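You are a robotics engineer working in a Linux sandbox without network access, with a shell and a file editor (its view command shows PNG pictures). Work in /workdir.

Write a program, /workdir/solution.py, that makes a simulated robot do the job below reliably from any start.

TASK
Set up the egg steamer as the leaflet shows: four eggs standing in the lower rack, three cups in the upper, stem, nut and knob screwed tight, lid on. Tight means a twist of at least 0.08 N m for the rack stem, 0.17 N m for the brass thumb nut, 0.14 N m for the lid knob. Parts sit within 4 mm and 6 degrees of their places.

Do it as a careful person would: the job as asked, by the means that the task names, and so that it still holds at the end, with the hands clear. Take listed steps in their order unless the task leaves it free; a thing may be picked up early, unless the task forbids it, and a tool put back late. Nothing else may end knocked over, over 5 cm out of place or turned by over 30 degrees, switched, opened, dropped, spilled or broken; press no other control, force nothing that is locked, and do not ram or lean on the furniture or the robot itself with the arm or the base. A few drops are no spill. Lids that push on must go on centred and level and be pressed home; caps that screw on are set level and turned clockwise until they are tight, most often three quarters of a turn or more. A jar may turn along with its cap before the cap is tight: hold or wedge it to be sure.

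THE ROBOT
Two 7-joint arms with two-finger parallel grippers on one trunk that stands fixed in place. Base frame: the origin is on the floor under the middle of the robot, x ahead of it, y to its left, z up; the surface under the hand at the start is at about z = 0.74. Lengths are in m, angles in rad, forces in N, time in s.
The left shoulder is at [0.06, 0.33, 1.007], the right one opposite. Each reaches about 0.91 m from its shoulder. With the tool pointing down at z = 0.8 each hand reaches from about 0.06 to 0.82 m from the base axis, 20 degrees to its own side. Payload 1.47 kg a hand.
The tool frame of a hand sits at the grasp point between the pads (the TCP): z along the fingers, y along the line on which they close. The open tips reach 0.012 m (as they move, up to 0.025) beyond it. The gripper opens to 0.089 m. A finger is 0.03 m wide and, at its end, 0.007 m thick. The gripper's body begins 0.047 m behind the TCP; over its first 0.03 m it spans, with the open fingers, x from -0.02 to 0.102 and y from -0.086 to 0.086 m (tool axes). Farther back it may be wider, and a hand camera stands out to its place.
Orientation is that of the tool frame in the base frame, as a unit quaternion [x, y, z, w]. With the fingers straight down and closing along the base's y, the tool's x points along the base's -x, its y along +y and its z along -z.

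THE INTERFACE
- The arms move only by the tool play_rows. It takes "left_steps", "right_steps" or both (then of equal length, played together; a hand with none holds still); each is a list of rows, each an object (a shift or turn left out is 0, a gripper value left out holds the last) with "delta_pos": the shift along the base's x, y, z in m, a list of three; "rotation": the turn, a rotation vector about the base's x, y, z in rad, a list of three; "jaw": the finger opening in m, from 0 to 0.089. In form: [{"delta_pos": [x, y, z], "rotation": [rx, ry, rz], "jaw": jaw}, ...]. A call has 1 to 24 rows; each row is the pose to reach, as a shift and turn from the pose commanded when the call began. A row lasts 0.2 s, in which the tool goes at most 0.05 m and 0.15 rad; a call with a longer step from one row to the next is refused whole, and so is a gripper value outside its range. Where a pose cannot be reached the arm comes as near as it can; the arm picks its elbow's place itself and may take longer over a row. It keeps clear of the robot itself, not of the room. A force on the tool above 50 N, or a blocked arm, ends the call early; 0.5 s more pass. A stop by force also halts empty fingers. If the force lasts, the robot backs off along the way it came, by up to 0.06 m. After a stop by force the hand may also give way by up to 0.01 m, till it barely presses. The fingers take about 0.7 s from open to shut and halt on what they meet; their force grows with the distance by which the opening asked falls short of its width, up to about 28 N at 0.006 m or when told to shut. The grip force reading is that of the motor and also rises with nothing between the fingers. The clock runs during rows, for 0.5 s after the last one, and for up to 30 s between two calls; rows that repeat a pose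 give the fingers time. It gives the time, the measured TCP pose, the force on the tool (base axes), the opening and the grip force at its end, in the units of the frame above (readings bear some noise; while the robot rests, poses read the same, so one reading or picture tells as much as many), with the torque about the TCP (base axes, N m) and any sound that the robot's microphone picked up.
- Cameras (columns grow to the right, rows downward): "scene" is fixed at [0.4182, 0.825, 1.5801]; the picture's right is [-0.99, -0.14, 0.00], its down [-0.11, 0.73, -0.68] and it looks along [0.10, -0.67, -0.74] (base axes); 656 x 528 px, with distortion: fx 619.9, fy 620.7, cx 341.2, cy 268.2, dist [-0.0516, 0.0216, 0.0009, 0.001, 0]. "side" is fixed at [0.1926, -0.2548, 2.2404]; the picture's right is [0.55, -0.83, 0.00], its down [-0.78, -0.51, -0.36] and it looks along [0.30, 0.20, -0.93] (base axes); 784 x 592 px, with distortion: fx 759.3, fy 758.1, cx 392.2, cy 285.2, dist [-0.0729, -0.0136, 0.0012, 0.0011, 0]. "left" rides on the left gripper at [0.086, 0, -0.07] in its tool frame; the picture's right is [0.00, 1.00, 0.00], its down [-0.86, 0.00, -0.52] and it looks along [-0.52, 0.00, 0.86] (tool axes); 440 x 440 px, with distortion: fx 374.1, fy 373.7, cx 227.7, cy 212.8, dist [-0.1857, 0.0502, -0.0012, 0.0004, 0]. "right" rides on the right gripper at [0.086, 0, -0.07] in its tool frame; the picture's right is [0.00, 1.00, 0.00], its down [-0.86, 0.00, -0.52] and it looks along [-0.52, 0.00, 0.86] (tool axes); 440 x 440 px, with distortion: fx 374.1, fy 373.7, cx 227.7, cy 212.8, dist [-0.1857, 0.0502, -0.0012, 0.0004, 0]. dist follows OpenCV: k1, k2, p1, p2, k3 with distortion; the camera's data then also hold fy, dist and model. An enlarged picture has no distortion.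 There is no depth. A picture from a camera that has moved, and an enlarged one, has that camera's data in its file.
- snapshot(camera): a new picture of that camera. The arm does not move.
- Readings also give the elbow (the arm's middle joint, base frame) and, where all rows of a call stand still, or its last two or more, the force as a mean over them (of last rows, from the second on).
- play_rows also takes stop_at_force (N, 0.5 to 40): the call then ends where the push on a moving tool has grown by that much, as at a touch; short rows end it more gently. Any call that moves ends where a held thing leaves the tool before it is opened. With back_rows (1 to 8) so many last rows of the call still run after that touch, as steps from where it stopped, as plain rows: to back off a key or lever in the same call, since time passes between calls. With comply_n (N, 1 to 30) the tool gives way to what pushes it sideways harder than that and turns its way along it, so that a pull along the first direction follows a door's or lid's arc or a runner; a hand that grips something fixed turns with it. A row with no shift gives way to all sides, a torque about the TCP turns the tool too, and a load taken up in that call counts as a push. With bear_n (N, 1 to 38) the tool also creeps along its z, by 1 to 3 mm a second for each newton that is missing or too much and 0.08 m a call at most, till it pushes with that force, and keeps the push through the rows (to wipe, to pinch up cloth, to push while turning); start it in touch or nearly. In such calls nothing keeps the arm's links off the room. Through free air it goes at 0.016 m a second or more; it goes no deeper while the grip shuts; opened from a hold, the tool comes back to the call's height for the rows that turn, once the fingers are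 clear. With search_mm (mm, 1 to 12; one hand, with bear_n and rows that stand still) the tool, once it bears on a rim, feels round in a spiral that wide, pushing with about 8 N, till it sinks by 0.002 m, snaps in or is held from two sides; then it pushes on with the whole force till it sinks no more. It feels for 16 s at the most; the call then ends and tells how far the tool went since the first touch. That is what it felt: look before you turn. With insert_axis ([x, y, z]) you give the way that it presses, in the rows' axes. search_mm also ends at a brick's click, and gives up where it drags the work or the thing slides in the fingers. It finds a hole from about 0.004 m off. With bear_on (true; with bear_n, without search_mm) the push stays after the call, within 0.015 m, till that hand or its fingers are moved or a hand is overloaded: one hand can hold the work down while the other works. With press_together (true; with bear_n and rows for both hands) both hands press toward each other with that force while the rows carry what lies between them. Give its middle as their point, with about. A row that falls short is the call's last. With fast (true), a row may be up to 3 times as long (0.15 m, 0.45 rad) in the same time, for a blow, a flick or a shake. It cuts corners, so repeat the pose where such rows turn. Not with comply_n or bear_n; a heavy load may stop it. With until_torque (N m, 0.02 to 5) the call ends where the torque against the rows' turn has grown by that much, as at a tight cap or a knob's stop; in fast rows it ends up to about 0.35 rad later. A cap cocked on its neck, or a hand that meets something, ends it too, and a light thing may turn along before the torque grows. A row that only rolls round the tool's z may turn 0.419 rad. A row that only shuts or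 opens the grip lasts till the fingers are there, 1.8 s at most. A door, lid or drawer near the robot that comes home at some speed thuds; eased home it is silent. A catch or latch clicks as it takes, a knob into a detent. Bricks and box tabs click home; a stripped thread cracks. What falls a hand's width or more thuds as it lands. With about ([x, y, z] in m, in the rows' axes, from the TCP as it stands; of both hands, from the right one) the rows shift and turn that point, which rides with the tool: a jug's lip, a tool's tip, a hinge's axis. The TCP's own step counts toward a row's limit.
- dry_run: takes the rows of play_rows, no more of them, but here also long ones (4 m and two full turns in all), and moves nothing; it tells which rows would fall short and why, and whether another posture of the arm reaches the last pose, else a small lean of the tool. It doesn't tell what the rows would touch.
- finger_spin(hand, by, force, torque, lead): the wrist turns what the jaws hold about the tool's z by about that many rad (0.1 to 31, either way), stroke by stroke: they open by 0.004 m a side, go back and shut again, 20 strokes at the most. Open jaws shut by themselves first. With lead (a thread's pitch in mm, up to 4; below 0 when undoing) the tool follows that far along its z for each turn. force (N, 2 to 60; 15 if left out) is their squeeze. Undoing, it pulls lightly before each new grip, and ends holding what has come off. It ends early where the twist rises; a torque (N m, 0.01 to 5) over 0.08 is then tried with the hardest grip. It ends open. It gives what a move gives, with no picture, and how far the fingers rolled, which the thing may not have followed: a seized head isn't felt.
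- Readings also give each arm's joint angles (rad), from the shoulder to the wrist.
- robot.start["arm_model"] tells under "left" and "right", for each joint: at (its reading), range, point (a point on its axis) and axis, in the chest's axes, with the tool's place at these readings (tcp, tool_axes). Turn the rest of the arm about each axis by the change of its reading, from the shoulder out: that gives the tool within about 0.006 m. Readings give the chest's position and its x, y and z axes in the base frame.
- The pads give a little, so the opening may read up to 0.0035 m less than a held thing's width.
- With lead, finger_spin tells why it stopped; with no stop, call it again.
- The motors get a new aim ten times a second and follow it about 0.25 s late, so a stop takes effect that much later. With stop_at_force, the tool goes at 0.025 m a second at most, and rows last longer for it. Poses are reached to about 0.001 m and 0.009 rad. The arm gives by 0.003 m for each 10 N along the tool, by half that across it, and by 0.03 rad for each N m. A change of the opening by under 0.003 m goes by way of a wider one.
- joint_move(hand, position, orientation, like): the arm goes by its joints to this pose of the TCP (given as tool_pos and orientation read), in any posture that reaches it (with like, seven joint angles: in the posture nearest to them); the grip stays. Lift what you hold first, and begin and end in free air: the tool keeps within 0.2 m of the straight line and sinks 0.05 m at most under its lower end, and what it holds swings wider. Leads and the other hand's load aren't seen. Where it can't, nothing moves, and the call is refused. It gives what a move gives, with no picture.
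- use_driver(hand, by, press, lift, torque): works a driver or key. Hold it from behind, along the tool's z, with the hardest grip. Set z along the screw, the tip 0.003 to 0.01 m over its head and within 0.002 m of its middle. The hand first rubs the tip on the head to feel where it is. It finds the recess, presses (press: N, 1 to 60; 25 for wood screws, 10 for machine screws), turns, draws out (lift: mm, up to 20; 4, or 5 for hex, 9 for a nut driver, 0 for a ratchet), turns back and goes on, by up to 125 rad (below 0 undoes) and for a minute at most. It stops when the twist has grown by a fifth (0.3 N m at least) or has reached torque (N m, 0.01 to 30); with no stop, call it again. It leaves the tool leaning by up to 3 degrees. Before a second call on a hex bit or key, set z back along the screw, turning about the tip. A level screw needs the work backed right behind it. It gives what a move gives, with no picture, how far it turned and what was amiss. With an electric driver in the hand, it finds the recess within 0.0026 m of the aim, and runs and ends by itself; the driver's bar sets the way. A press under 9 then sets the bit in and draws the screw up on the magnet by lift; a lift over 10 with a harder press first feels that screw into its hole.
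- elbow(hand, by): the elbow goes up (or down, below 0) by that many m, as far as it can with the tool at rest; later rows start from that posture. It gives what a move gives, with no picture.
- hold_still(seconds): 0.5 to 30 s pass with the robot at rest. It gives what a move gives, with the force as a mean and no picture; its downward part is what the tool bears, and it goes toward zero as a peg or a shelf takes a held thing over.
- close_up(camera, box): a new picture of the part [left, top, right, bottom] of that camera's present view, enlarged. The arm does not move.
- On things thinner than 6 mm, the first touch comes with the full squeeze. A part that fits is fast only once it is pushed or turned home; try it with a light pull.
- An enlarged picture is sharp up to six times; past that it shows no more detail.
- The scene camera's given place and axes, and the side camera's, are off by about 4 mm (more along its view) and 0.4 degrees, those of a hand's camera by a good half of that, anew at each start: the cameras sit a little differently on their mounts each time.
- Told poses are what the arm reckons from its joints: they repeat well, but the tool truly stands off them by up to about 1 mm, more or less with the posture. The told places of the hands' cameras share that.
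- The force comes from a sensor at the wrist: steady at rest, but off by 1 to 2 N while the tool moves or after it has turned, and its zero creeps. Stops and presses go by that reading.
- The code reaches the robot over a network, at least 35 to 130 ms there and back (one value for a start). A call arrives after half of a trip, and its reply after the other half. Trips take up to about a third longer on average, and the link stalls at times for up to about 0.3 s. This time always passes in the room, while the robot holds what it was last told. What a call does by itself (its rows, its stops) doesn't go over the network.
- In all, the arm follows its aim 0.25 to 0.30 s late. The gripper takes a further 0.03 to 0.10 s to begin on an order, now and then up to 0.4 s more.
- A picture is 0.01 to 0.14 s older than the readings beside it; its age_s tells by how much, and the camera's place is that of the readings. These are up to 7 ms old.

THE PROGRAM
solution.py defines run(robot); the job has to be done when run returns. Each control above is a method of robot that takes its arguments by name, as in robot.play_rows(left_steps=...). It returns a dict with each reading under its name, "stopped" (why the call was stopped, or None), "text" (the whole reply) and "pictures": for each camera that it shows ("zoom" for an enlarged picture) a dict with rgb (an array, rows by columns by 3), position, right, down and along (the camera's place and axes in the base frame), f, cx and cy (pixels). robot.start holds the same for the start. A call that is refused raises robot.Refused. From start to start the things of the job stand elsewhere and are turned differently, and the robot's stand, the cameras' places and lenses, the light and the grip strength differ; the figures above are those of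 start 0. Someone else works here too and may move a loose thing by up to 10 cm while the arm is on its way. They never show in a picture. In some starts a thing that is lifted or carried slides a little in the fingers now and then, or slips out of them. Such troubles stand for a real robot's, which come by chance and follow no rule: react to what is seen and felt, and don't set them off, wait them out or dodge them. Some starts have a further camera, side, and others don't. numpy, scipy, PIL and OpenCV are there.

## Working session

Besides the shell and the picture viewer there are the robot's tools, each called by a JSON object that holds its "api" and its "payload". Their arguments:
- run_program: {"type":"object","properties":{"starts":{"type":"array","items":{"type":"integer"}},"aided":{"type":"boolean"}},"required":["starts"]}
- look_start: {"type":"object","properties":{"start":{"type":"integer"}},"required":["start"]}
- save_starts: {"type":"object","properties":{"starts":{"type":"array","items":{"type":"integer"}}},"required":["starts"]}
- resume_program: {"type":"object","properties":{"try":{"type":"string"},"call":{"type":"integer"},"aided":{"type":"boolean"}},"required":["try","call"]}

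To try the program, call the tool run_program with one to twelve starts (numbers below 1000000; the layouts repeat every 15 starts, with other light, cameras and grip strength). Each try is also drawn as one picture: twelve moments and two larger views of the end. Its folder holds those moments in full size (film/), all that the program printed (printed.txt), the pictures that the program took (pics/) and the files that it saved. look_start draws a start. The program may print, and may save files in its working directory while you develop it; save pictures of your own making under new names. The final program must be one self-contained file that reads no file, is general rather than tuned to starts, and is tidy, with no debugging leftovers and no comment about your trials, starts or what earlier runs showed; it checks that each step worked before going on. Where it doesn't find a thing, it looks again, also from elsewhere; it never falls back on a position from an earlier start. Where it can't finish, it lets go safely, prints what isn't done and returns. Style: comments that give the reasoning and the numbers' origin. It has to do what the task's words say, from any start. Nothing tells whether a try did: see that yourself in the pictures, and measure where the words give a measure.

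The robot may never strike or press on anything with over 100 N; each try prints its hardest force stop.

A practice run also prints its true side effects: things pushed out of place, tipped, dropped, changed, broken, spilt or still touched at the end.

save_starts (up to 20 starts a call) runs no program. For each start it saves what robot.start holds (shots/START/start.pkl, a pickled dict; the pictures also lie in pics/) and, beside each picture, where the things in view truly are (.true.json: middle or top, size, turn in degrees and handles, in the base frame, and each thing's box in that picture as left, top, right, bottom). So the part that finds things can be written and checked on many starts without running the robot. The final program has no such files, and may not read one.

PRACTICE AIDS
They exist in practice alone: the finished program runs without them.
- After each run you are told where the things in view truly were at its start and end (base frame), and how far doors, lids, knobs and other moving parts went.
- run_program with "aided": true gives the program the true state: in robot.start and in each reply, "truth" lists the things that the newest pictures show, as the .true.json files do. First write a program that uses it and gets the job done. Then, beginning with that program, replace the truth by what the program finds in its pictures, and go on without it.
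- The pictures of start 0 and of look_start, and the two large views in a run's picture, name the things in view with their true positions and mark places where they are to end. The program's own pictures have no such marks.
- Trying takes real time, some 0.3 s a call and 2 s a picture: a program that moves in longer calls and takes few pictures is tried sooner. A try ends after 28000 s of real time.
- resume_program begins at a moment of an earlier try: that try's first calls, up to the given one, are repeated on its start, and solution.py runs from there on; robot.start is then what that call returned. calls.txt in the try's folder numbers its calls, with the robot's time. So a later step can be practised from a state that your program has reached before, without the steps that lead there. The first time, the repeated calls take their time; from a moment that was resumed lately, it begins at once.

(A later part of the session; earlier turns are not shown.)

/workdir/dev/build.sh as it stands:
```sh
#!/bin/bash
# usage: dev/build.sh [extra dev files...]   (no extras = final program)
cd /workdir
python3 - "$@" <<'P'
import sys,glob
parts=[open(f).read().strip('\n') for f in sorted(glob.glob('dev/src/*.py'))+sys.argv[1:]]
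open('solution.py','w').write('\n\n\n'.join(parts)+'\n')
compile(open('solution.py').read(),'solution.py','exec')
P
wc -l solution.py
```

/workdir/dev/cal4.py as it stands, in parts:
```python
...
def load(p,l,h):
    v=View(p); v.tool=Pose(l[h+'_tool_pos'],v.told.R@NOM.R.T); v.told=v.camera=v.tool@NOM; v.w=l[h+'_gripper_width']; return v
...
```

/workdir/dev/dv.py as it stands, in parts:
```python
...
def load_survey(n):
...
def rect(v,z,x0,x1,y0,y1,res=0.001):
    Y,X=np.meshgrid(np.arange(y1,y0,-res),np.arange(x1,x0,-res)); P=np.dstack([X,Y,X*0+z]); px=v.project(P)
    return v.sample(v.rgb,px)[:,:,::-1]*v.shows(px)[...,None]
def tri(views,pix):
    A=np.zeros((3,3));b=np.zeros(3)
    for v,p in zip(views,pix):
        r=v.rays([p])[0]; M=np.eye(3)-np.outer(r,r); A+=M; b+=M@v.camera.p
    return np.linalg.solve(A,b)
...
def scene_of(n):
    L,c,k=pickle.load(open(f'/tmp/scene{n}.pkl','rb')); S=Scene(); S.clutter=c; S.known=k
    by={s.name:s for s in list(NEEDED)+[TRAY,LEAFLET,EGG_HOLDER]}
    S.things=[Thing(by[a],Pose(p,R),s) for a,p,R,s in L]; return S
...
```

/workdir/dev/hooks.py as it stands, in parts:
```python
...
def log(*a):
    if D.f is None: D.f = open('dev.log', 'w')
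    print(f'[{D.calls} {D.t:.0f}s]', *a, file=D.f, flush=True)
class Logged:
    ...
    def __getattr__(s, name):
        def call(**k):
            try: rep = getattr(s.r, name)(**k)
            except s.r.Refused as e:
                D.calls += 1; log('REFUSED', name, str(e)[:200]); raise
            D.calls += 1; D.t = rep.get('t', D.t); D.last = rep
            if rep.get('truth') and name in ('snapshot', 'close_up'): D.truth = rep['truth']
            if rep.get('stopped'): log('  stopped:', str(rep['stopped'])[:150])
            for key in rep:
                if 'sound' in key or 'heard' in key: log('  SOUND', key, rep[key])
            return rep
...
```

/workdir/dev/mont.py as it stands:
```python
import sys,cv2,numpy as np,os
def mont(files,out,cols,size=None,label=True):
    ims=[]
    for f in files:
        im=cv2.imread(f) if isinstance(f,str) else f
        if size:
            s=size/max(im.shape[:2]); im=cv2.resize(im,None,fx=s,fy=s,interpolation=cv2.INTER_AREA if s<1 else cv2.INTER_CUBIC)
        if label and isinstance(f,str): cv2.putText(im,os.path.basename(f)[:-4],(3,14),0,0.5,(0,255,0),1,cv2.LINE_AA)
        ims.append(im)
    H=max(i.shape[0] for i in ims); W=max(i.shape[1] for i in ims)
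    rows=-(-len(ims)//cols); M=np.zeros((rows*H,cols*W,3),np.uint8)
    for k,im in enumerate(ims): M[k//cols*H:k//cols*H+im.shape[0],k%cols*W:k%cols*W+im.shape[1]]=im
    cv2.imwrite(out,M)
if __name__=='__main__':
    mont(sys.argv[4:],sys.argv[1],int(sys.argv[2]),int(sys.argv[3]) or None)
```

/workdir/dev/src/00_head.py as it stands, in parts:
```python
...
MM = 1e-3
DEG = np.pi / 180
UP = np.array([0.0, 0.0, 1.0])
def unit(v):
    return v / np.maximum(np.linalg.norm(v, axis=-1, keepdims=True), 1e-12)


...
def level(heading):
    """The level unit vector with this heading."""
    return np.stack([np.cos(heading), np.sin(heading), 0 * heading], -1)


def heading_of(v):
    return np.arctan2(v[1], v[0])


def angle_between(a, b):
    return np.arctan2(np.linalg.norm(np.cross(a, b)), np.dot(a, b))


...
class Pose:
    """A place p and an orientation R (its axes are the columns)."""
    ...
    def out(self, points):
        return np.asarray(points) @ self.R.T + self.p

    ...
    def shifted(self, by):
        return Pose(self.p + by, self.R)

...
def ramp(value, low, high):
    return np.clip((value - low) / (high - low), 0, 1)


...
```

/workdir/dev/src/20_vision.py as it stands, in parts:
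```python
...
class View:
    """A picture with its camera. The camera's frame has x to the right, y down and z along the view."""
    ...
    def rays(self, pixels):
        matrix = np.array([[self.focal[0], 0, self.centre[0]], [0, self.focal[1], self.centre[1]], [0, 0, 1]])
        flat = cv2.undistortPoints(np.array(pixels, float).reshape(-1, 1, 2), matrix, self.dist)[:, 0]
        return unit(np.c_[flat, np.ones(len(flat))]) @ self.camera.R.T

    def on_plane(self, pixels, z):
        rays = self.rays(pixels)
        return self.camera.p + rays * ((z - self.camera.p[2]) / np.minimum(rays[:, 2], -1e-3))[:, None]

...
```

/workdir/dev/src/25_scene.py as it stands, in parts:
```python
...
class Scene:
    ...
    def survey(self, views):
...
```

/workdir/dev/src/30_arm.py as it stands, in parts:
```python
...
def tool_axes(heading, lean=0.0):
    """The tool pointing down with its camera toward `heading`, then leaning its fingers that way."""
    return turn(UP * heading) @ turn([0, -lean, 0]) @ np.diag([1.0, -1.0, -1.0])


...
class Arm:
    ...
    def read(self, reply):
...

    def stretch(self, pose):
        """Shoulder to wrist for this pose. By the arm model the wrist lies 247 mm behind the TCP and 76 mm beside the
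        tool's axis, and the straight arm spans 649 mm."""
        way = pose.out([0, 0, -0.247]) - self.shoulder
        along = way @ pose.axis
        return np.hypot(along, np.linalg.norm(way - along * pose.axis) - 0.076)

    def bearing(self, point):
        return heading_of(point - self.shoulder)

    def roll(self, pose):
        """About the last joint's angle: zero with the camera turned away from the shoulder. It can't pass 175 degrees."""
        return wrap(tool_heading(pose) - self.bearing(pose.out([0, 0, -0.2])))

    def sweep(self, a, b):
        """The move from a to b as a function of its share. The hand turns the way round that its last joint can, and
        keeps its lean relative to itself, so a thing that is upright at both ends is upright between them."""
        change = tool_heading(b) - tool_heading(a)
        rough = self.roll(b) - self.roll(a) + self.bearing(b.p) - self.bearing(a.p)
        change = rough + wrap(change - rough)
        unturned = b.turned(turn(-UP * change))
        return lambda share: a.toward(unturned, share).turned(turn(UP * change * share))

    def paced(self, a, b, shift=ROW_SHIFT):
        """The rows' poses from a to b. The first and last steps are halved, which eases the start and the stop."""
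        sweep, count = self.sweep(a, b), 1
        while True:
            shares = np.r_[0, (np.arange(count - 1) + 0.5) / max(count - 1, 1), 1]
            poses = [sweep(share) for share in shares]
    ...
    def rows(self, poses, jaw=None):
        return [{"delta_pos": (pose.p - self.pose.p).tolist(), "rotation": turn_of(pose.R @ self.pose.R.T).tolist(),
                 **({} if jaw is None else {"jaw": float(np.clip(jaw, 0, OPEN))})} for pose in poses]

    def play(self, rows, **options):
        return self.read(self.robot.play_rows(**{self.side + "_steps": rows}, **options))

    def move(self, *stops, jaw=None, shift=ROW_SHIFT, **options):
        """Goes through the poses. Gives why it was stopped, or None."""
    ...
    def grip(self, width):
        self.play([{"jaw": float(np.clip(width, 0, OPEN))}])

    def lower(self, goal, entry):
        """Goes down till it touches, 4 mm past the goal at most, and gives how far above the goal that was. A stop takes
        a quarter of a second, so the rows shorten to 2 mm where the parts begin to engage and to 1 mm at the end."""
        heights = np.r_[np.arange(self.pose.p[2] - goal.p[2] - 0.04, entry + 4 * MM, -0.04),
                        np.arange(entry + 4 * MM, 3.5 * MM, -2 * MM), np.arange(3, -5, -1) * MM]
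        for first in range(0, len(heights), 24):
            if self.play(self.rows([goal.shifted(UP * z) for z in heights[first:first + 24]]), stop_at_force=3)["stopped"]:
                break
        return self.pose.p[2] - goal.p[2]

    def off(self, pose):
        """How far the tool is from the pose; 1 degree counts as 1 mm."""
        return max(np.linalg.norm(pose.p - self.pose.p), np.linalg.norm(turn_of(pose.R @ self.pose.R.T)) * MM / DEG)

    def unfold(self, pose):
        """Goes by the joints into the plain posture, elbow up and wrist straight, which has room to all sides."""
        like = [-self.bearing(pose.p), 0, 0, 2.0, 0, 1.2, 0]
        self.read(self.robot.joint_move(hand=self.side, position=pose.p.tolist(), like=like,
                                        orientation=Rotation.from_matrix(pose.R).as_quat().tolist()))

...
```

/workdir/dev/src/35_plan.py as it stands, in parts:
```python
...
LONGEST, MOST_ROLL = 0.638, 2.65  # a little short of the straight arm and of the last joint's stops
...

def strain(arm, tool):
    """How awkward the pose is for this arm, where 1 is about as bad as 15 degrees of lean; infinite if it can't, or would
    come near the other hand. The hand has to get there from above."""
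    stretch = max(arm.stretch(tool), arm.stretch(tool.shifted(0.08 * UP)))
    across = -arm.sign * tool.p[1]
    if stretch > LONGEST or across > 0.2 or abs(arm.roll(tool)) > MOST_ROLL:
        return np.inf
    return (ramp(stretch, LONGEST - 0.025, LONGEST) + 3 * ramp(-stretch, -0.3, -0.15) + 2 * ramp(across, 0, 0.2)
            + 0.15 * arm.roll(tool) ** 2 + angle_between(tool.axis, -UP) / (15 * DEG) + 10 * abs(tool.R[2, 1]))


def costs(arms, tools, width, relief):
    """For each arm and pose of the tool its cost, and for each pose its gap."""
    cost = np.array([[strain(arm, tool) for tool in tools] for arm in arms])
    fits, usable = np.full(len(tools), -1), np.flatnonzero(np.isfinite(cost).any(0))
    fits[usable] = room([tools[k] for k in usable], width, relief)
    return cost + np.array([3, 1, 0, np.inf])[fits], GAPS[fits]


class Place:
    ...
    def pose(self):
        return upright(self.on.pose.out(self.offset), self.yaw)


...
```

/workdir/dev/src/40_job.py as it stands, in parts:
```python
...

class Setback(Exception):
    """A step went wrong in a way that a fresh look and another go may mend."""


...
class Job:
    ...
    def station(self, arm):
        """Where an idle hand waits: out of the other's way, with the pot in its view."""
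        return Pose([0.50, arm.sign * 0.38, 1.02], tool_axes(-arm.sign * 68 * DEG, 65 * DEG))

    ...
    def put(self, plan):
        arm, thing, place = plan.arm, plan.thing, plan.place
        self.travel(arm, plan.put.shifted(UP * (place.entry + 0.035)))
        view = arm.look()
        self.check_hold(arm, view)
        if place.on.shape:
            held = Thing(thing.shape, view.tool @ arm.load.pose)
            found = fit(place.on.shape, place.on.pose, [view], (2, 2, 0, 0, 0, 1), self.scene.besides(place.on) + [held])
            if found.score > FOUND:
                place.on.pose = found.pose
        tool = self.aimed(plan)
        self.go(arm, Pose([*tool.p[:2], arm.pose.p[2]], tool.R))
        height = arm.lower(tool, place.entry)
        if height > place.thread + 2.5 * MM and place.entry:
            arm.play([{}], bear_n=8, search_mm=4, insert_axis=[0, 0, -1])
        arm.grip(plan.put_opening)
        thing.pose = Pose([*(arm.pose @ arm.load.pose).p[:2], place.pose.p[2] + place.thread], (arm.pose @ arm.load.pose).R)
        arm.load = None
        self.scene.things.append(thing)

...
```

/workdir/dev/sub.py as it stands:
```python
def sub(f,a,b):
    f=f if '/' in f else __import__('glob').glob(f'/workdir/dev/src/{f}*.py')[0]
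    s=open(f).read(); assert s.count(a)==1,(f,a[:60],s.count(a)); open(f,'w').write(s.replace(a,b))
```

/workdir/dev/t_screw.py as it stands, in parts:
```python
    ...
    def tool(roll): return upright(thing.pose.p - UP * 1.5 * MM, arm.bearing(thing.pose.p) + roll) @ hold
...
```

```bash
cd /workdir && cat runs/012_start0/dev.log | cut -c1-260; tail -12 runs/012_start0/calls.txt | cut -c1-200
```

```text
[0 0s] STEP 1 survey 
[24 29s] STEP 2 bring egg rack
[26 60s]   examine [13] egg rack s0.76 at [575.6 377.1 769. ] tilt 0.1/0 ERR [-0.4 -0.9 -0. ] dyaw -0.0
[26 60s]   plan l c0.1 h-18 l0 > h-18 l0 off-0 d10.0 gaps10,10 to [649.7  29.6 745. ]
[29 66s]   took w16.1 f28 off[-0.2  0.3  0. ]
[32 71s]   hold [14] moved [-0.2 -0.2 -0.1] turned [-0.1 -0.2 -0.2] at [649.8  28.8 823.8] tilt 0.1/0 ERR [-0.2 -1.2 -0.2] dyaw 0.3
[32 71s]   on pot at [649.4  28.7 766. ] tilt 0.0/0 ERR [-0.6 -1.3  0. ] dyaw -0.2
[34 76s]   stopped: stopped in row 10 (left hand): the force on the tool changed by as much as was asked; the commanded pose now lies on the row's line, as far along as t
[34 76s]   lower -> -0.1 xy [0.1 0.5] F [ 0.1 -0.2  0.3]
[38 81s]   examine [15] egg rack s0.71 at [649.9  28.8 770.2] tilt 0.3/0 ERR [-1.1 -1.2  0.2] dyaw 0.4
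[38 81s] STEP 3 bring stem
[43 91s]   examine [16, 17] stem s0.54 at [ 774.9 -354.6  782.5] tilt 0.0/0 ERR [-0.1  0.4  0.5]
[43 91s]   plan r c1.3 h0 l7 > h30 l7 off-0 d14.0 gaps10,10 to [649.8  28.8 785.2]
[47 100s]   took w14.8 f28 off[-0.2 -0.1  0. ]
[50 104s]   hold [18] moved [-1.3  0.1  0.9] turned [-0.   0.8 -0. ] at [648.9  28.  868. ] tilt 0.4/1 ERR [-1.1 -1.  -1. ]
[50 104s]   on egg rack at [650.5  29.7 770.2] tilt 0.3/0 ERR [-0.5 -0.3  0.2] dyaw 0.5
[52 109s]   stopped: stopped in row 7 (right hand): the force on the tool changed by as much as was asked; the commanded pose now lies on the row's line, as far along as t
[52 109s]   lower -> 7.6 xy [-0.  -0.1] F [ 0.2 -0.4 -0.1]
[57 132s]   examine [19] stem s0.60 at [652.8  29.7 826.7] tilt 0.2/0 ERR [-0.2  0.7 -0.3]
[57 132s] STEP 4 screw stem
[58 135s]   stopped: stopped in row 5 (right hand): the arm was blocked (upper arm on something outside); the commanded pose is now the measured one
[58 135s] SETBACK stopped in row 5 (right hand): the arm was blocked (upper arm on something outside); the commanded pose is now the measured one
[58 135s] Traceback (most recent call last):
  File "solution.py", line 1515, in run
    try: _run(Logged(robot))
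         ~~~~^^^^^^^^^^^^^^^
  File "solution.py", line 1375, in run
    job.assemble()
    ~~~~~~~~~~~~^^
  File "solution.py", line 1360, in assemble
    self.screw(stem, 0.08)
    ~~~~~~~~~~^^^^^^^^^^^^
  File "solution.py", line 1503, in g
    try: return f(self, *a, **k)
                ~^^^^^^^^^^^^^^^
  File "solution.py", line 1383, in _exp
    self.park(self.other(arm))
    ~~~~~~~~~^^^^^^^^^^^^^^^^^
  File "solution.py", line 1175, in park
    self.travel(arm, self.station(arm), OPEN)
    ~~~~~~~~~~~^^^^^^^^^^^^^^^^^^^^^^^^^^^^^^
  File "solution.py", line 1160, in travel
    self.go(arm, *path[1:], end, jaw=opening)
    ~~~~~~~^^^^^^^^^^^^^^^^^^^^^^^^^^^^^^^^^^
  File "solution.py", line 1145, in go
    raise Setback(stopped)
<run_path>.Setback: stopped in row 5 (right hand): the arm was blocked (upper arm on something outside); the commanded pose is now the measured one

[58 135s] DONE
47 99.7 s play_rows
48 100.9 s play_rows
49 104.4 s play_rows
50 104.5 s snapshot
51 105.7 s play_rows
52 108.7 s play_rows
53 126.3 s play_rows
54 128.2 s play_rows
55 130.1 s play_rows
56 132.3 s play_rows
57 132.4 s snapshot
58 135.3 s play_rows
```

View /workdir/runs/012_start0/film.png

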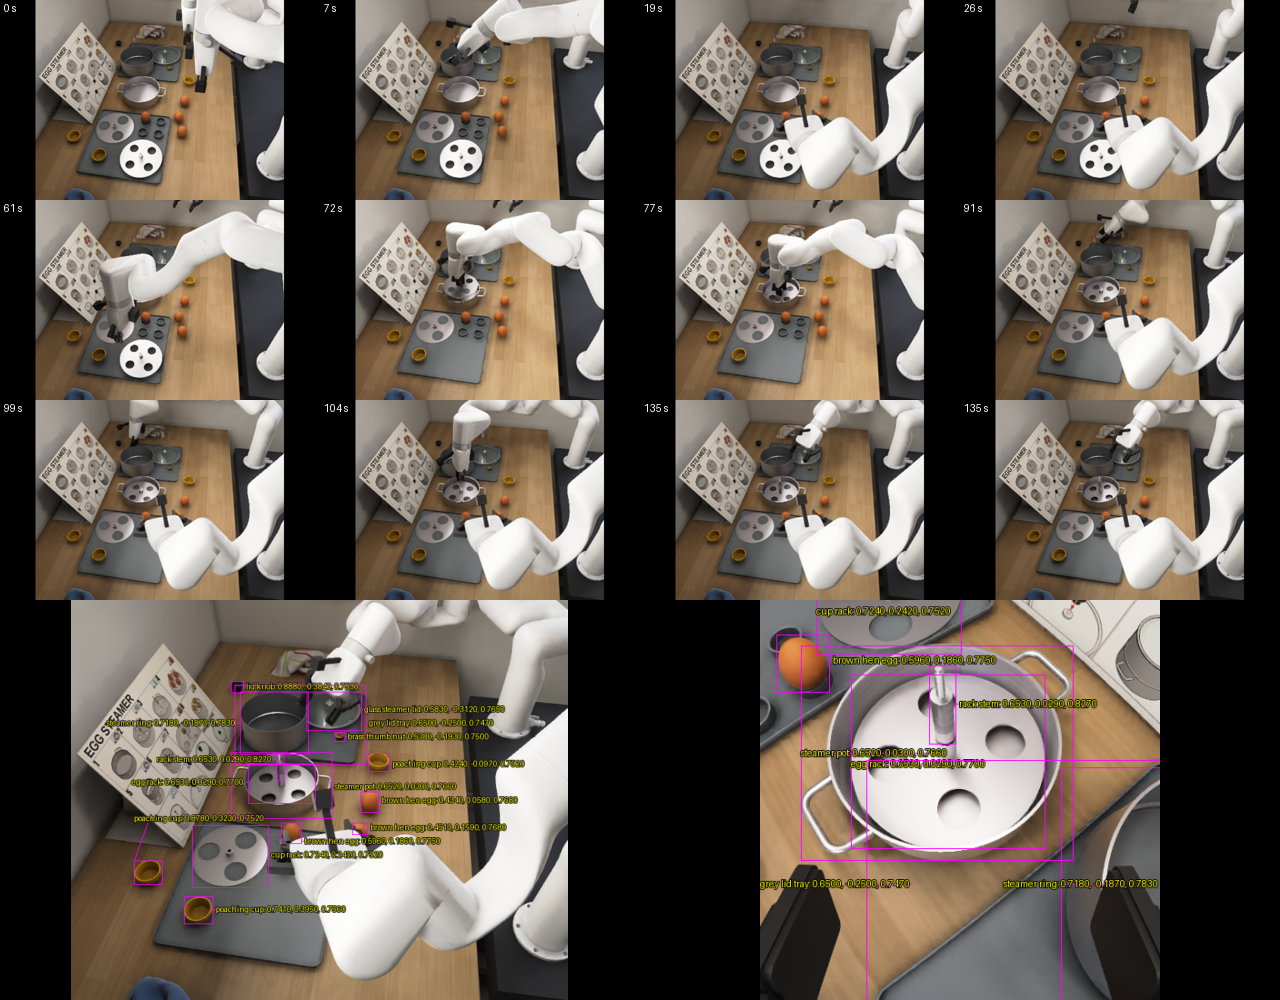

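```bash
cd /workdir && ls runs/012_start0 runs/012_start0/film | head -60 | tr '\n' ' '; python3 - <<'P'
import cv2,numpy as np,glob
a=cv2.imread('shots/0/pics/000_side.png'); f=sorted(glob.glob('runs/012_start0/film/*'))
b=cv2.imread([x for x in f if 'end' not in x][11]); print(b.shape)
b=cv2.resize(b,None,fx=592/b.shape[0],fy=592/b.shape[0])
cv2.imwrite('/tmp/a.png',np.hstack([a,b]))
P
python3 - <<'P'
import pickle,glob,numpy as np
np.set_printoptions(precision=2,suppress=True,linewidth=200)
d=pickle.load(open('/workdir/runs/009_start16/survey.pkl','rb'))
for t,s,p,a,tr in d['views']: print(t,s,a['p'],a['q'])
m=d['start']['arm_model']['right']
for k in m: print(k,np.array(m[k]).round(3).tolist())
P
```

```text
runs/012_start0: calls.txt dev.log film film.png pics printed.txt solution.py state2.pkl state3.pkl state4.pkl v001.pkl v002.pkl v003.pkl v004.pkl v005.pkl v006.pkl v007.pkl v008.pkl v009.pkl v010.pkl v011.pkl v012.pkl v013.pkl v014.pkl v015.pkl v016.pkl v017.pkl v018.pkl v019.pkl  runs/012_start0/film: 00_0s.png 01_7s.png 02_19s.png 03_26s.png 04_61s.png 05_72s.png 06_77s.png 07_91s.png 08_99s.png 09_104s.png 10_135s.png 11_135s.png (400, 640, 3)
survey left [0.54 0.42 1.08] [-0.29 -0.26  0.07  2.11  0.12  0.92 -0.28]
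survey left [0.62 0.42 1.07] [-0.2  -0.14  0.03  2.23  0.37  0.34 -0.47]
survey left [0.62 0.14 1.07] [-0.31 -0.06  0.67  2.09 -0.54  0.44  0.78]
survey left [0.54 0.12 1.08] [-0.26 -0.16  0.69  1.98 -0.07  0.94  0.47]
watch left [0.5  0.38 1.02] [ 0.34 -0.01 -0.95  2.19  1.08  1.48 -2.22]
survey right [ 0.54 -0.42  1.08] [-0.07 -0.26 -0.13  2.11  0.05  0.91 -0.23]
survey right [ 0.62 -0.42  1.07] [ 0.02 -0.15 -0.18  2.23  0.3   0.33 -0.42]
survey right [ 0.62 -0.14  1.07] [-0.07 -0.05  0.43  2.1  -0.57  0.44  0.81]
survey right [ 0.54 -0.12  1.08] [ 0.02 -0.13  0.43  1.97 -0.13  0.94  0.5 ]
watch right [ 0.5  -0.38  1.02] [ 1.03 -0.56 -1.45  2.24  0.67  1.09 -1.93]
at [-0.933, -0.264, 0.14, 1.949, 0.037, 1.454, 2.339]
range [[-3.054, 3.054], [-2.025, 2.059], [-3.054, 3.054], [-0.052, 3.159], [-3.054, 3.054], [-1.658, 3.107], [-3.054, 3.054]]
point [[0.06, -0.33, 0.0], [0.06, -0.33, 0.0], [0.014, -0.269, 0.283], [0.05, -0.305, 0.296], [0.295, -0.554, 0.333], [0.295, -0.554, 0.333], [0.348, -0.608, 0.236]]
axis [[0.0, 0.0, 1.0], [0.803, 0.596, 0.0], [-0.155, 0.209, 0.966], [0.715, 0.698, -0.036], [0.69, -0.714, -0.117], [0.719, 0.695, 0.0], [0.0, -0.0, -1.0]]Traceback (most recent call last):
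  File "<stdin>", line 6, in <module>
numpy._core._exceptions._UFuncOutputCastingError: Cannot cast ufunc 'multiply' output from dtype('float64') to dtype('bool') with casting rule 'same_kind'
```

View /tmp/a.png

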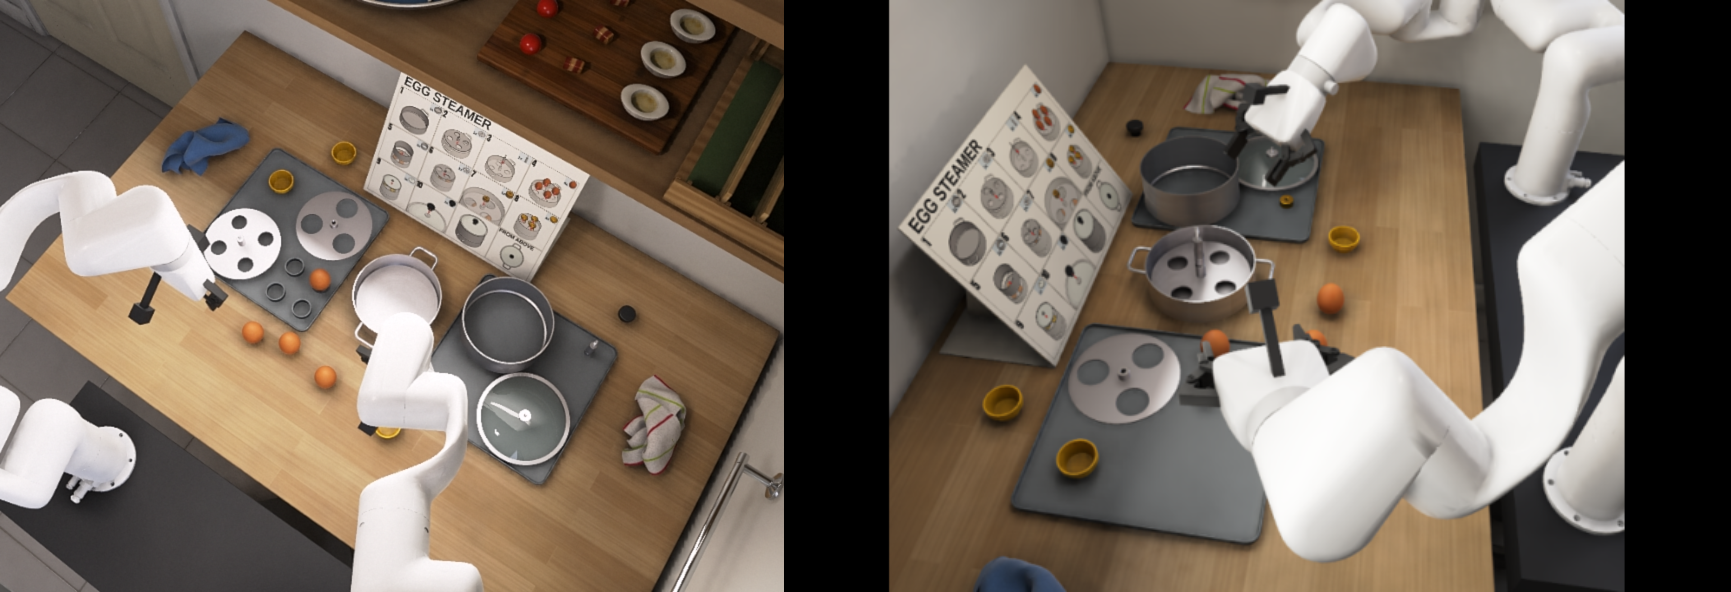

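```bash
cd /workdir && cat > /tmp/q.py <<'P'
exec(open('/workdir/dev/dv.py').read())
st={n:pickle.load(open(f'shots/{n}/start.pkl','rb')) for n in range(15)}
v=View(st[0]['pictures']['side'])
print(v.on_plane([(778,335),(650,570),(248,33),(8,297),(350,550)],0.74))
for yw in (-0.72,-0.75):
    r=v.rays([(776,485)])[0]; print('mount',v.camera.p+r*(yw-v.camera.p[1])/r[1])
for z in (1.2,1.25,1.3,1.35,1.4): print(z,v.on_plane([(743,458),(675,588),(330,5),(783,290)],z).round(3).tolist())
for n,s in st.items(): print(n,np.round(s['pictures']['scene']['position'],2),np.round(s['pictures']['side']['position'],2) if 'side' in s['pictures'] else '',np.round(s['right_elbow'],2),np.round(s['chest position'],3))
ims=[cv2.resize(s['pictures']['side']['rgb'][:,:,::-1],(392,296)) for s in st.values() if 'side' in s['pictures']][:8]
while len(ims)%4: ims.append(ims[0]*0)
cv2.imwrite('/tmp/a.png',np.vstack([np.hstack(ims[k:k+4]) for k in range(0,len(ims),4)]))
P
python3 /tmp/q.py
```

```text
[[ 1.03 -0.67  0.74]
 [ 0.47 -0.65  0.74]
 [ 1.04  0.73  0.74]
 [ 0.2   0.74  0.74]
 [ 0.19 -0.16  0.74]]
mount [ 0.67 -0.72  0.95]
mount [ 0.7  -0.75  0.86]
1.2 [[0.583, -0.574, 1.2], [0.38, -0.57, 1.2], [0.907, 0.348, 1.2], [0.846, -0.523, 1.2]]
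1.25 [[0.564, -0.559, 1.25], [0.371, -0.555, 1.25], [0.873, 0.319, 1.25], [0.815, -0.51, 1.25]]
1.3 [[0.546, -0.544, 1.3], [0.362, -0.54, 1.3], [0.838, 0.29, 1.3], [0.783, -0.497, 1.3]]
1.35 [[0.527, -0.528, 1.35], [0.353, -0.525, 1.35], [0.804, 0.261, 1.35], [0.752, -0.484, 1.35]]
1.4 [[0.508, -0.513, 1.4], [0.344, -0.51, 1.4], [0.77, 0.232, 1.4], [0.721, -0.471, 1.4]]
0 [0.42 0.82 1.58] [ 0.19 -0.25  2.24] [ 0.08 -0.32  1.3 ] [0.   0.   1.01]
1 [0.21 0.99 1.59] [0.69 1.39 1.79] [ 0.05 -0.3   1.3 ] [ 0.   -0.    1.01]
2 [0.24 0.9  1.81] [0.64 1.26 2.07] [ 0.09 -0.44  1.28] [0.   0.   1.01]
3 [0.09 0.73 2.08] [ 0.23 -0.49  1.8 ] [ 0.09 -0.41  1.29] [0.   0.   1.01]
4 [0.07 0.99 1.63] [0.54 0.56 1.72] [ 0.25 -0.46  1.2 ] [-0.   -0.    1.01]
5 [ 0.23 -0.68  1.53] [0.41 0.72 1.42] [ 0.04 -0.41  1.29] [-0.    0.    1.01]
6 [ 0.11 -0.66  1.8 ] [0.31 0.8  1.8 ] [ 0.03 -0.33  1.3 ] [-0.   -0.    1.01]
7 [0.26 0.74 1.81] [-0.07 -0.56  2.09] [ 0.08 -0.33  1.3 ] [-0.   -0.    1.01]
8 [0.2  1.1  1.65] [0.66 1.49 1.87] [ 0.09 -0.31  1.3 ] [ 0.   -0.    1.01]
9 [0.52 0.94 1.57] [-0.09  1.38  2.02] [ 0.09 -0.38  1.3 ] [-0.    0.    1.01]
10 [0.41 0.66 1.73] [-0.13  0.96  2.28] [ 0.08 -0.32  1.3 ] [-0.   -0.    1.01]
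11 [0.61 0.92 1.62] [0.23 0.29 1.93] [ 0.05 -0.34  1.3 ] [-0.    0.    1.01]
12 [-0.19  1.1   2.09] [0.74 0.87 1.44] [ 0.05 -0.39  1.3 ] [0.   0.   1.01]
13 [0.12 0.79 1.98] [ 0.18 -0.45  1.7 ] [ 0.08 -0.36  1.3 ] [0.   0.   1.01]
14 [0.04 1.39 1.9 ] [0.25 0.79 1.49] [ 0.09 -0.43  1.29] [ 0.   -0.    1.01]
```

View /tmp/a.png

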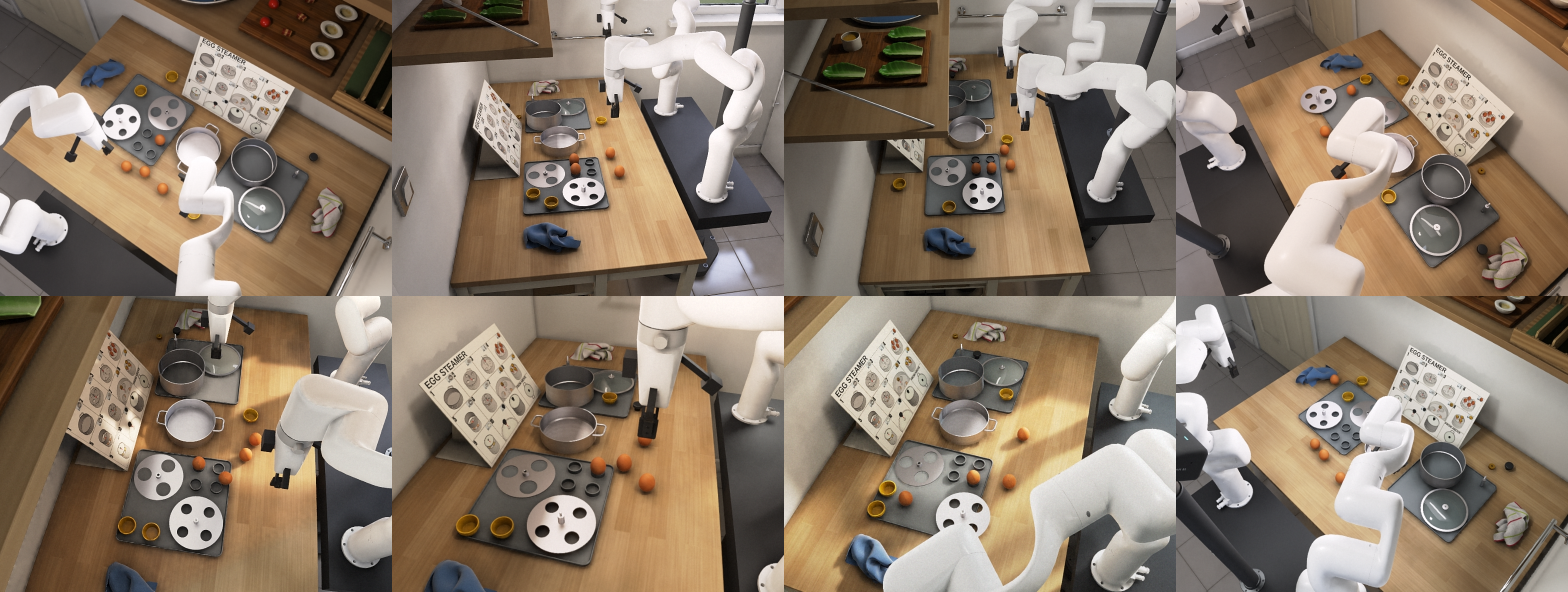

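```bash
cd /workdir && cat > /tmp/q.py <<'P'
exec(open('/workdir/dev/dv.py').read())
st={n:pickle.load(open(f'shots/{n}/start.pkl','rb')) for n in range(15)}
V={n:View(s['pictures']['side']) for n,s in st.items() if 'side' in s['pictures']}
np.set_printoptions(precision=3)
print('rail end',tri([V[0],V[2],V[3]],[(743,458),(348,22),(732,456)]), tri([V[0],V[2]],[(743,458),(348,22)]))
print('shelf corner',tri([V[1],V[2]],[(321,92),(328,250)]),tri([V[1],V[2]],[(321,112),(328,276)]))
print([ (n,v.on_plane([p],0.74).round(3)) for n,v,p in ((0,V[0],(778,335)),(1,V[1],(390,158)),(5,V[5],(532,108)),(6,V[6],(628,112)))])
P
python3 /tmp/q.py
```

```text
rail end [ 0.645 -0.571  1.121] [ 0.644 -0.616  1.08 ]
shelf corner [0.674 0.708 1.535] [0.675 0.737 1.527]
[(0, array([[ 1.034, -0.673,  0.74 ]])), (1, array([[ 0.433, -0.794,  0.74 ]])), (5, array([[ 0.426, -0.779,  0.74 ]])), (6, array([[ 0.185, -0.663,  0.74 ]]))]
```

```bash
cd /workdir
cat > dev/t_elbow.py <<'P'
import pickle
def run(robot):
    L=Arm(robot,'left'); R=Arm(robot,'right'); np.set_printoptions(precision=2,suppress=True,linewidth=200)
    el={}
    f=Arm.read
    def rd(s,rep): el[s.side]=np.array(rep[s.side+'_elbow']); return f(s,rep)
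    Arm.read=rd
    def P(x,y,z,h,l): return Pose([x,y,z],tool_axes(h*DEG,l*DEG))
    R.unfold(P(0.45,-0.36,1.05,0,10)); L.unfold(P(0.5,0.36,1.05,0,10))
    def go(*a):
        g=P(*a); st=L.move(g); print(a,'el',el['left'],'q',L.joints,f'{L.off(g)*1e3:.1f}',st or '')
    for a in [(0.65,0,0.95,-30,0),(0.5,0.33,1.0,110,-25),(0.65,0,0.95,-30,0),(0.5,0.33,1.0,110,-25)]: go(*a)
    pickle.dump(robot.snapshot(camera='left')['pictures']['left'],open('b.pkl','wb'))
    L.read(robot.elbow(hand='left',by=0.1)); print('up',el['left'],L.joints)
    for a in [(0.65,0,0.95,120,0),(0.65,0,0.95,-30,0),(0.65,0,0.95,-178,0),(0.65,0,0.95,-30,0),(0.6,0.4,0.95,150,0),(0.6,0.4,0.95,0,0),(0.6,0.4,0.95,-140,0),(0.6,0.4,0.95,-90,30),(0.6,0.4,0.95,0,0),(0.6,0.4,0.95,90,30),(0.84,0.58,0.9,20,35),(0.84,0.58,0.9,45,40),(0.42,0.1,0.9,-30,45),(0.42,0.1,0.9,60,45),(0.5,0.36,1.05,0,10)]: go(*a)
P
dev/build.sh dev/t_elbow.py; cat > /tmp/q.py <<'P'
exec(open('/workdir/dev/dv.py').read())
ims=[]
for n in (16,22,28):
    arms,V,T=load_survey(n)
    M=np.max([rect(v,0.74,0.3,1.08,-0.8,-0.5,0.002) for v in V if v.side=='right' and v.tag=='survey'],0); ims.append(M)
    k=scene_of(n)
cv2.imwrite('/tmp/a.png',cv2.resize(np.vstack(ims),None,fx=2,fy=2))
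P
python3 /tmp/q.py
```

```text
1394 solution.py
```

{"api": "run_program", "payload": {"starts": [0], "aided": true}}

```text
start 0: the program ran to its end; ended at 79 s after 23 calls; force stops 0; side effects: none; picture: runs/013_start0/film.png
truly, at the start (base frame, m): steamer pot middle [0.65, 0.03, 0.766], turned -90.0 degrees; egg rack middle [0.576, 0.378, 0.769], turned -90.0 degrees; steamer ring middle [0.718, -0.187, 0.783], turned -90.0 degrees; cup rack middle [0.724, 0.242, 0.752], turned -90.0 degrees; glass steamer lid middle [0.583, -0.312, 0.765], turned -90.0 degrees; brown hen egg middle [0.434, 0.058, 0.768], turned 13.0 degrees; brown hen egg middle [0.428, 0.235, 0.768], turned 85.0 degrees; brown hen egg middle [0.451, 0.159, 0.768], turned 83.0 degrees; brown hen egg middle [0.596, 0.186, 0.775], turned -90.0 degrees; poaching cup middle [0.741, 0.395, 0.756], turned -119.0 degrees; poaching cup middle [0.878, 0.323, 0.752], turned 100.0 degrees; poaching cup middle [0.424, -0.097, 0.752], turned -93.0 degrees; rack stem middle [0.775, -0.355, 0.782], turned -90.0 degrees; brass thumb nut middle [0.538, -0.193, 0.75], turned 4.0 degrees; lid knob middle [0.888, -0.384, 0.753], turned 107.0 degrees; grey lid tray middle [0.65, -0.25, 0.747], turned -90.0 degrees
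truly, at the end (base frame, m): steamer pot middle [0.65, 0.03, 0.766], turned -90.0 degrees; egg rack middle [0.576, 0.378, 0.769], turned -90.0 degrees; steamer ring middle [0.718, -0.187, 0.783], turned -90.0 degrees; cup rack middle [0.724, 0.242, 0.752], turned -90.0 degrees; glass steamer lid middle [0.583, -0.312, 0.765], turned -90.0 degrees; brown hen egg middle [0.434, 0.058, 0.768], turned 13.0 degrees; brown hen egg middle [0.428, 0.235, 0.768], turned 85.0 degrees; brown hen egg middle [0.451, 0.159, 0.768], turned 83.0 degrees; brown hen egg middle [0.596, 0.186, 0.775], turned -90.0 degrees; poaching cup middle [0.741, 0.395, 0.756], turned -119.0 degrees; poaching cup middle [0.878, 0.323, 0.752], turned 100.0 degrees; poaching cup middle [0.424, -0.097, 0.752], turned -93.0 degrees; rack stem middle [0.775, -0.355, 0.782], turned -90.0 degrees; brass thumb nut middle [0.538, -0.193, 0.75], turned 4.0 degrees; lid knob middle [0.888, -0.384, 0.753], turned 107.0 degrees; grey egg tray middle [0.65, 0.31, 0.748], turned -90.0 degrees
(0.65, 0, 0.95, -30, 0) el [0.29 0.22 1.17] q [ 0.4   0.83  0.23  0.89 -0.17  1.44  0.05] 0.3 
(0.5, 0.33, 1.0, 110, -25) el [0.06 0.34 1.3 ] q [-0.03 -0.19 -0.16  2.21  0.46  1.08  1.53] 0.4 
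(0.65, 0, 0.95, -30, 0) el [0.29 0.22 1.17] q [ 0.4   0.83  0.23  0.88 -0.18  1.44  0.06] 0.6 
(0.5, 0.33, 1.0, 110, -25) el [0.06 0.34 1.3 ] q [-0.03 -0.19 -0.15  2.21  0.46  1.08  1.52] 0.5 
up [0.06 0.34 1.3 ] [-0.03 -0.19 -0.15  2.21  0.45  1.08  1.52]
(0.65, 0, 0.95, 120, 0) el [0.28 0.21 1.17] q [ 0.46  0.82  0.1   0.89 -0.07  1.43  2.63] 0.6 
(0.65, 0, 0.95, -30, 0) el [0.3  0.24 1.16] q [ 0.27  0.87  0.52  0.89 -0.39  1.46  0.14] 0.3 
(0.65, 0, 0.95, -178, 0) el [0.31 0.25 1.15] q [ 0.14  0.96  0.86  0.86 -0.67  1.54 -2.35] 0.7 
(0.65, 0, 0.95, -30, 0) el [0.3  0.24 1.16] q [ 0.27  0.87  0.51  0.88 -0.38  1.47  0.13] 0.7 
(0.6, 0.4, 0.95, 150, 0) el [0.18 0.34 1.28] q [-0.1   0.26 -0.04  1.76  0.01  1.11  2.48] 0.5 
(0.6, 0.4, 0.95, 0, 0) el [0.18 0.36 1.28] q [-0.37  0.27  0.27  1.76 -0.07  1.11 -0.08] 0.5 
(0.6, 0.4, 0.95, -140, 0) el [0.18 0.38 1.27] q [-0.59  0.29  0.52  1.76 -0.15  1.12 -2.47] 1.0 
(0.6, 0.4, 0.95, -90, 30) el [0.2  0.42 1.26] q [-0.73  0.42  0.49  1.65  0.33  1.28 -1.95] 1.2 
(0.6, 0.4, 0.95, 0, 0) el [0.18 0.36 1.28] q [-0.38  0.27  0.29  1.76 -0.08  1.12 -0.07] 0.9 
(0.6, 0.4, 0.95, 90, 30) el [0.19 0.33 1.27] q [-0.05  0.28  0.14  1.79 -0.61  1.19  1.92] 0.9 
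(0.84, 0.58, 0.9, 20, 35) el [0.31 0.45 1.12] q [-0.53  1.02  0.42  1.   -0.59  0.6   0.33] 0.8 
(0.84, 0.58, 0.9, 45, 40) el [0.32 0.41 1.12] q [-0.3   1.    0.1   0.97 -0.69  0.65  0.95] 0.5 
(0.42, 0.1, 0.9, -30, 45) el [0.06 0.33 1.31] q [ 0.55 -0.17 -0.05  2.5  -2.79 -0.03  2.76] 0.7 
(0.42, 0.1, 0.9, 60, 45) el [0.16 0.28 1.28] q [ 0.14  0.25  0.83  2.13 -0.88  1.42  2.46] 0.8 
(0.5, 0.36, 1.05, 0, 10) el [0.03 0.35 1.3 ] q [ 0.16 -0.27 -0.21  2.12 -0.05  1.11 -0.03] 0.8
```

```bash
cd /workdir && python3 - <<'P'
import pickle,cv2,numpy as np
b=pickle.load(open('runs/013_start0/b.pkl','rb'))['rgb'][:,:,::-1]; a=cv2.imread('/tmp/a.png')
a=cv2.rotate(a,cv2.ROTATE_90_COUNTERCLOCKWISE); print(a.shape)
a=a[:,:1100]; h=max(a.shape[0],440); o=np.zeros((h,a.shape[1]+440,3),np.uint8); o[:a.shape[0],:a.shape[1]]=a; o[:440,a.shape[1]:]=b
cv2.imwrite('/tmp/b.png',o)
P
```

```text
(302, 2340, 3)
```

View /tmp/b.png

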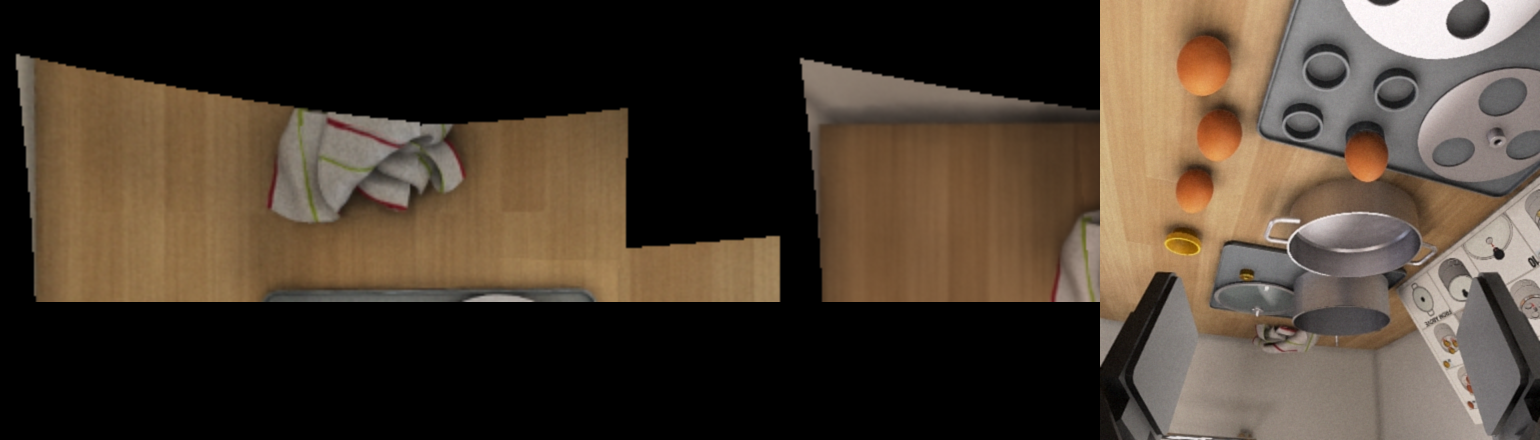

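```bash
cd /workdir && python3 - <<'P'
import sys; sys.path.insert(0,'/workdir/dev')
from sub import sub
s=open('dev/src/30_arm.py').read()
a=s.index('    def stretch(self, pose):'); b=s.index('    def sweep(')
s=s[:a]+'''    def bearing(self, point):
        return heading_of(point - self.shoulder)

    def posture(self, pose):
        """With the elbow up: the stretch from shoulder to wrist, and about the angles of the last three joints (twist,
        bend, roll). By the arm model the wrist lies 247 mm behind the TCP and 76 mm beside the tool's axis, the links
        span 298 and 351 mm, and the forearm's axis dips 0.22 rad below its link."""
        way = pose.out([0, 0, -0.247]) - self.shoulder
        way -= 0.076 * unit(way - (way @ pose.axis) * pose.axis)
        stretch, bearing = np.linalg.norm(way), heading_of(way)
        dip = np.arccos(min((stretch ** 2 + 0.351 ** 2 - 0.298 ** 2) / (2 * 0.351 * stretch), 1))
        dip += 0.22 - np.arcsin(way[2] / stretch)
        x, y, z = (np.cos(dip) * level(bearing) - np.sin(dip) * UP) @ pose.R
        hinge = unit(pose.R @ [y, -x, 0])
        return stretch, np.arccos(np.clip(hinge @ level(bearing + np.pi / 2), -1, 1)), np.arccos(z), np.arctan2(y, x)

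    def roll(self, pose):
        """Zero with the camera turned away from the shoulder, and growing anticlockwise."""
        return self.posture(pose)[3]

'''+s[b:]
open('dev/src/30_arm.py','w').write(s)
sub('30','''    def lower(self, goal, entry):''','''    def lower(self, goal, entry, force):''')
sub('30','''        heights = np.r_[np.arange(self.pose.p[2] - goal.p[2] - 0.04, entry + 4 * MM, -0.04),
                        np.arange(entry + 4 * MM, 3.5 * MM, -2 * MM), np.arange(3, -5, -1) * MM]
        for first in range(0, len(heights), 24):
            if self.play(self.rows([goal.shifted(UP * z) for z in heights[first:first + 24]]), stop_at_force=3)["stopped"]:
                break
''','''        now = self.pose.p[2] - goal.p[2]
        heights = np.r_[np.arange(now - 0.04, entry + 4 * MM, -0.04), np.arange(entry + 4 * MM, 3.5 * MM, -2 * MM),
                        np.arange(3, -5, -1) * MM]
        poses = [goal.shifted(UP * height) for height in heights if height < now]
        while poses and not self.play(self.rows(poses[:24]), stop_at_force=force)["stopped"]:
            poses = poses[24:]
''')
s=open('dev/src/35_plan.py').read()
a=s.index('def strain('); b=s.index('def costs(')
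s=s[:a]+'''def strain(arm, tool):
    """How awkward the pose is for this arm, where 1 is about as bad as 15 degrees of lean; infinite if it can't, or would
    come near the other hand. A nearly straight wrist whips round at small moves, and a wrist far out to the side takes
    the arm toward the wall."""
    stretch, twist, bend, roll = arm.posture(tool)
    stretch = max(stretch, arm.posture(tool.shifted(0.08 * UP))[0])  # it has to come from above
    across, outside = -arm.sign * tool.p[1], arm.sign * tool.out([0, 0, -0.247])[1]
    if stretch > LONGEST or across > 0.2 or abs(roll) > MOST_ROLL or twist > 2:
        return np.inf
    return (ramp(stretch, LONGEST - 0.025, LONGEST) + 3 * ramp(-stretch, -0.3, -0.15) + 4 * ramp(-bend, -0.4, -0.1)
            + 2 * ramp(across, 0, 0.2) + 5 * ramp(outside, 0.48, 0.58) + 0.15 * roll ** 2
            + angle_between(tool.axis, -UP) / (15 * DEG) + 10 * abs(tool.R[2, 1]))


'''+s[b:]
open('dev/src/35_plan.py','w').write(s)
sub('40','Pose([0.50, arm.sign * 0.38, 1.02], tool_axes(-arm.sign * 68 * DEG, 65 * DEG))','Pose([0.50, arm.sign * 0.33, 1.0], tool_axes(arm.sign * 110 * DEG, -25 * DEG))')
sub('40','''        self.go(arm, Pose([*tool.p[:2], arm.pose.p[2]], tool.R))
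        height = arm.lower(tool, place.entry)
        if height > place.thread + 2.5 * MM and place.entry:
            arm.play([{}], bear_n=8, search_mm=4, insert_axis=[0, 0, -1])
''','''        for aside in POKES if place.entry else POKES[:1]:
            self.go(arm, Pose([*(tool.p + aside)[:2], arm.pose.p[2]], tool.R))
            height = arm.lower(tool.shifted(aside), place.entry, 2.5 if thing.shape.grip.gentle else 4)
            if place.thread + 2 * MM < height < place.entry - 2 * MM:
                height = arm.lower(tool.shifted(aside), place.entry, 6)
            if height < max(place.entry - 2 * MM, 2.5 * MM):
                break
            self.go(arm, arm.pose.shifted(UP * 5 * MM))
''')
sub('40','''class Setback(Exception):''','''POKES = [np.zeros(3)] + [radius * MM * level(heading * DEG) for radius, step in ((2, 60), (4, 40))
                         for heading in np.arange(0, 360, step)]


class Setback(Exception):''')
sub('dev/hooks.py','''            if rep.get('stopped'): log('  stopped:', str(rep['stopped'])[:150])
''','''            if rep.get('stopped') and 'as was asked' not in str(rep['stopped']): log('  stopped:', str(rep['stopped'])[:150])
            if 'right_elbow' in rep and rep['right_elbow'][1] < -0.46: log('  ELBOW', np.array(rep['right_elbow']) * 1e3)
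''')
P
cat > /tmp/q.py <<'P'
exec(open('/workdir/dev/dv.py').read())
arms,V,T=load_survey(16); L=arms['left']
for a in [(0.65,0,0.95,120,0),(0.5,0.33,1.0,110,-25),(0.6,0.4,0.95,-90,30),(0.6,0.4,0.95,90,30),(0.84,0.58,0.9,45,40),(0.42,0.1,0.9,-30,45),(0.42,0.1,0.9,60,45)]:
    print(a,np.array(L.posture(Pose(a[:3],tool_axes(a[3]*DEG,a[4]*DEG)))))
P
python3 /tmp/q.py;  dev/build.sh dev/t_screw.py dev/hooks.py
```

```text
(0.65, 0, 0.95, 120, 0) [0.63 0.   1.43 2.6 ]
(0.5, 0.33, 1.0, 110, -25) [0.4  0.49 1.11 1.42]
(0.6, 0.4, 0.95, -90, 30) [ 0.53  0.5   1.34 -2.12]
(0.6, 0.4, 0.95, 90, 30) [0.49 0.57 1.17 1.96]
(0.84, 0.58, 0.9, 45, 40) [0.62 0.63 0.62 0.98]
(0.42, 0.1, 0.9, -30, 45) [0.2  3.02 0.38 3.07]
(0.42, 0.1, 0.9, 60, 45) [0.4  0.72 1.27 2.46]
1537 solution.py
```

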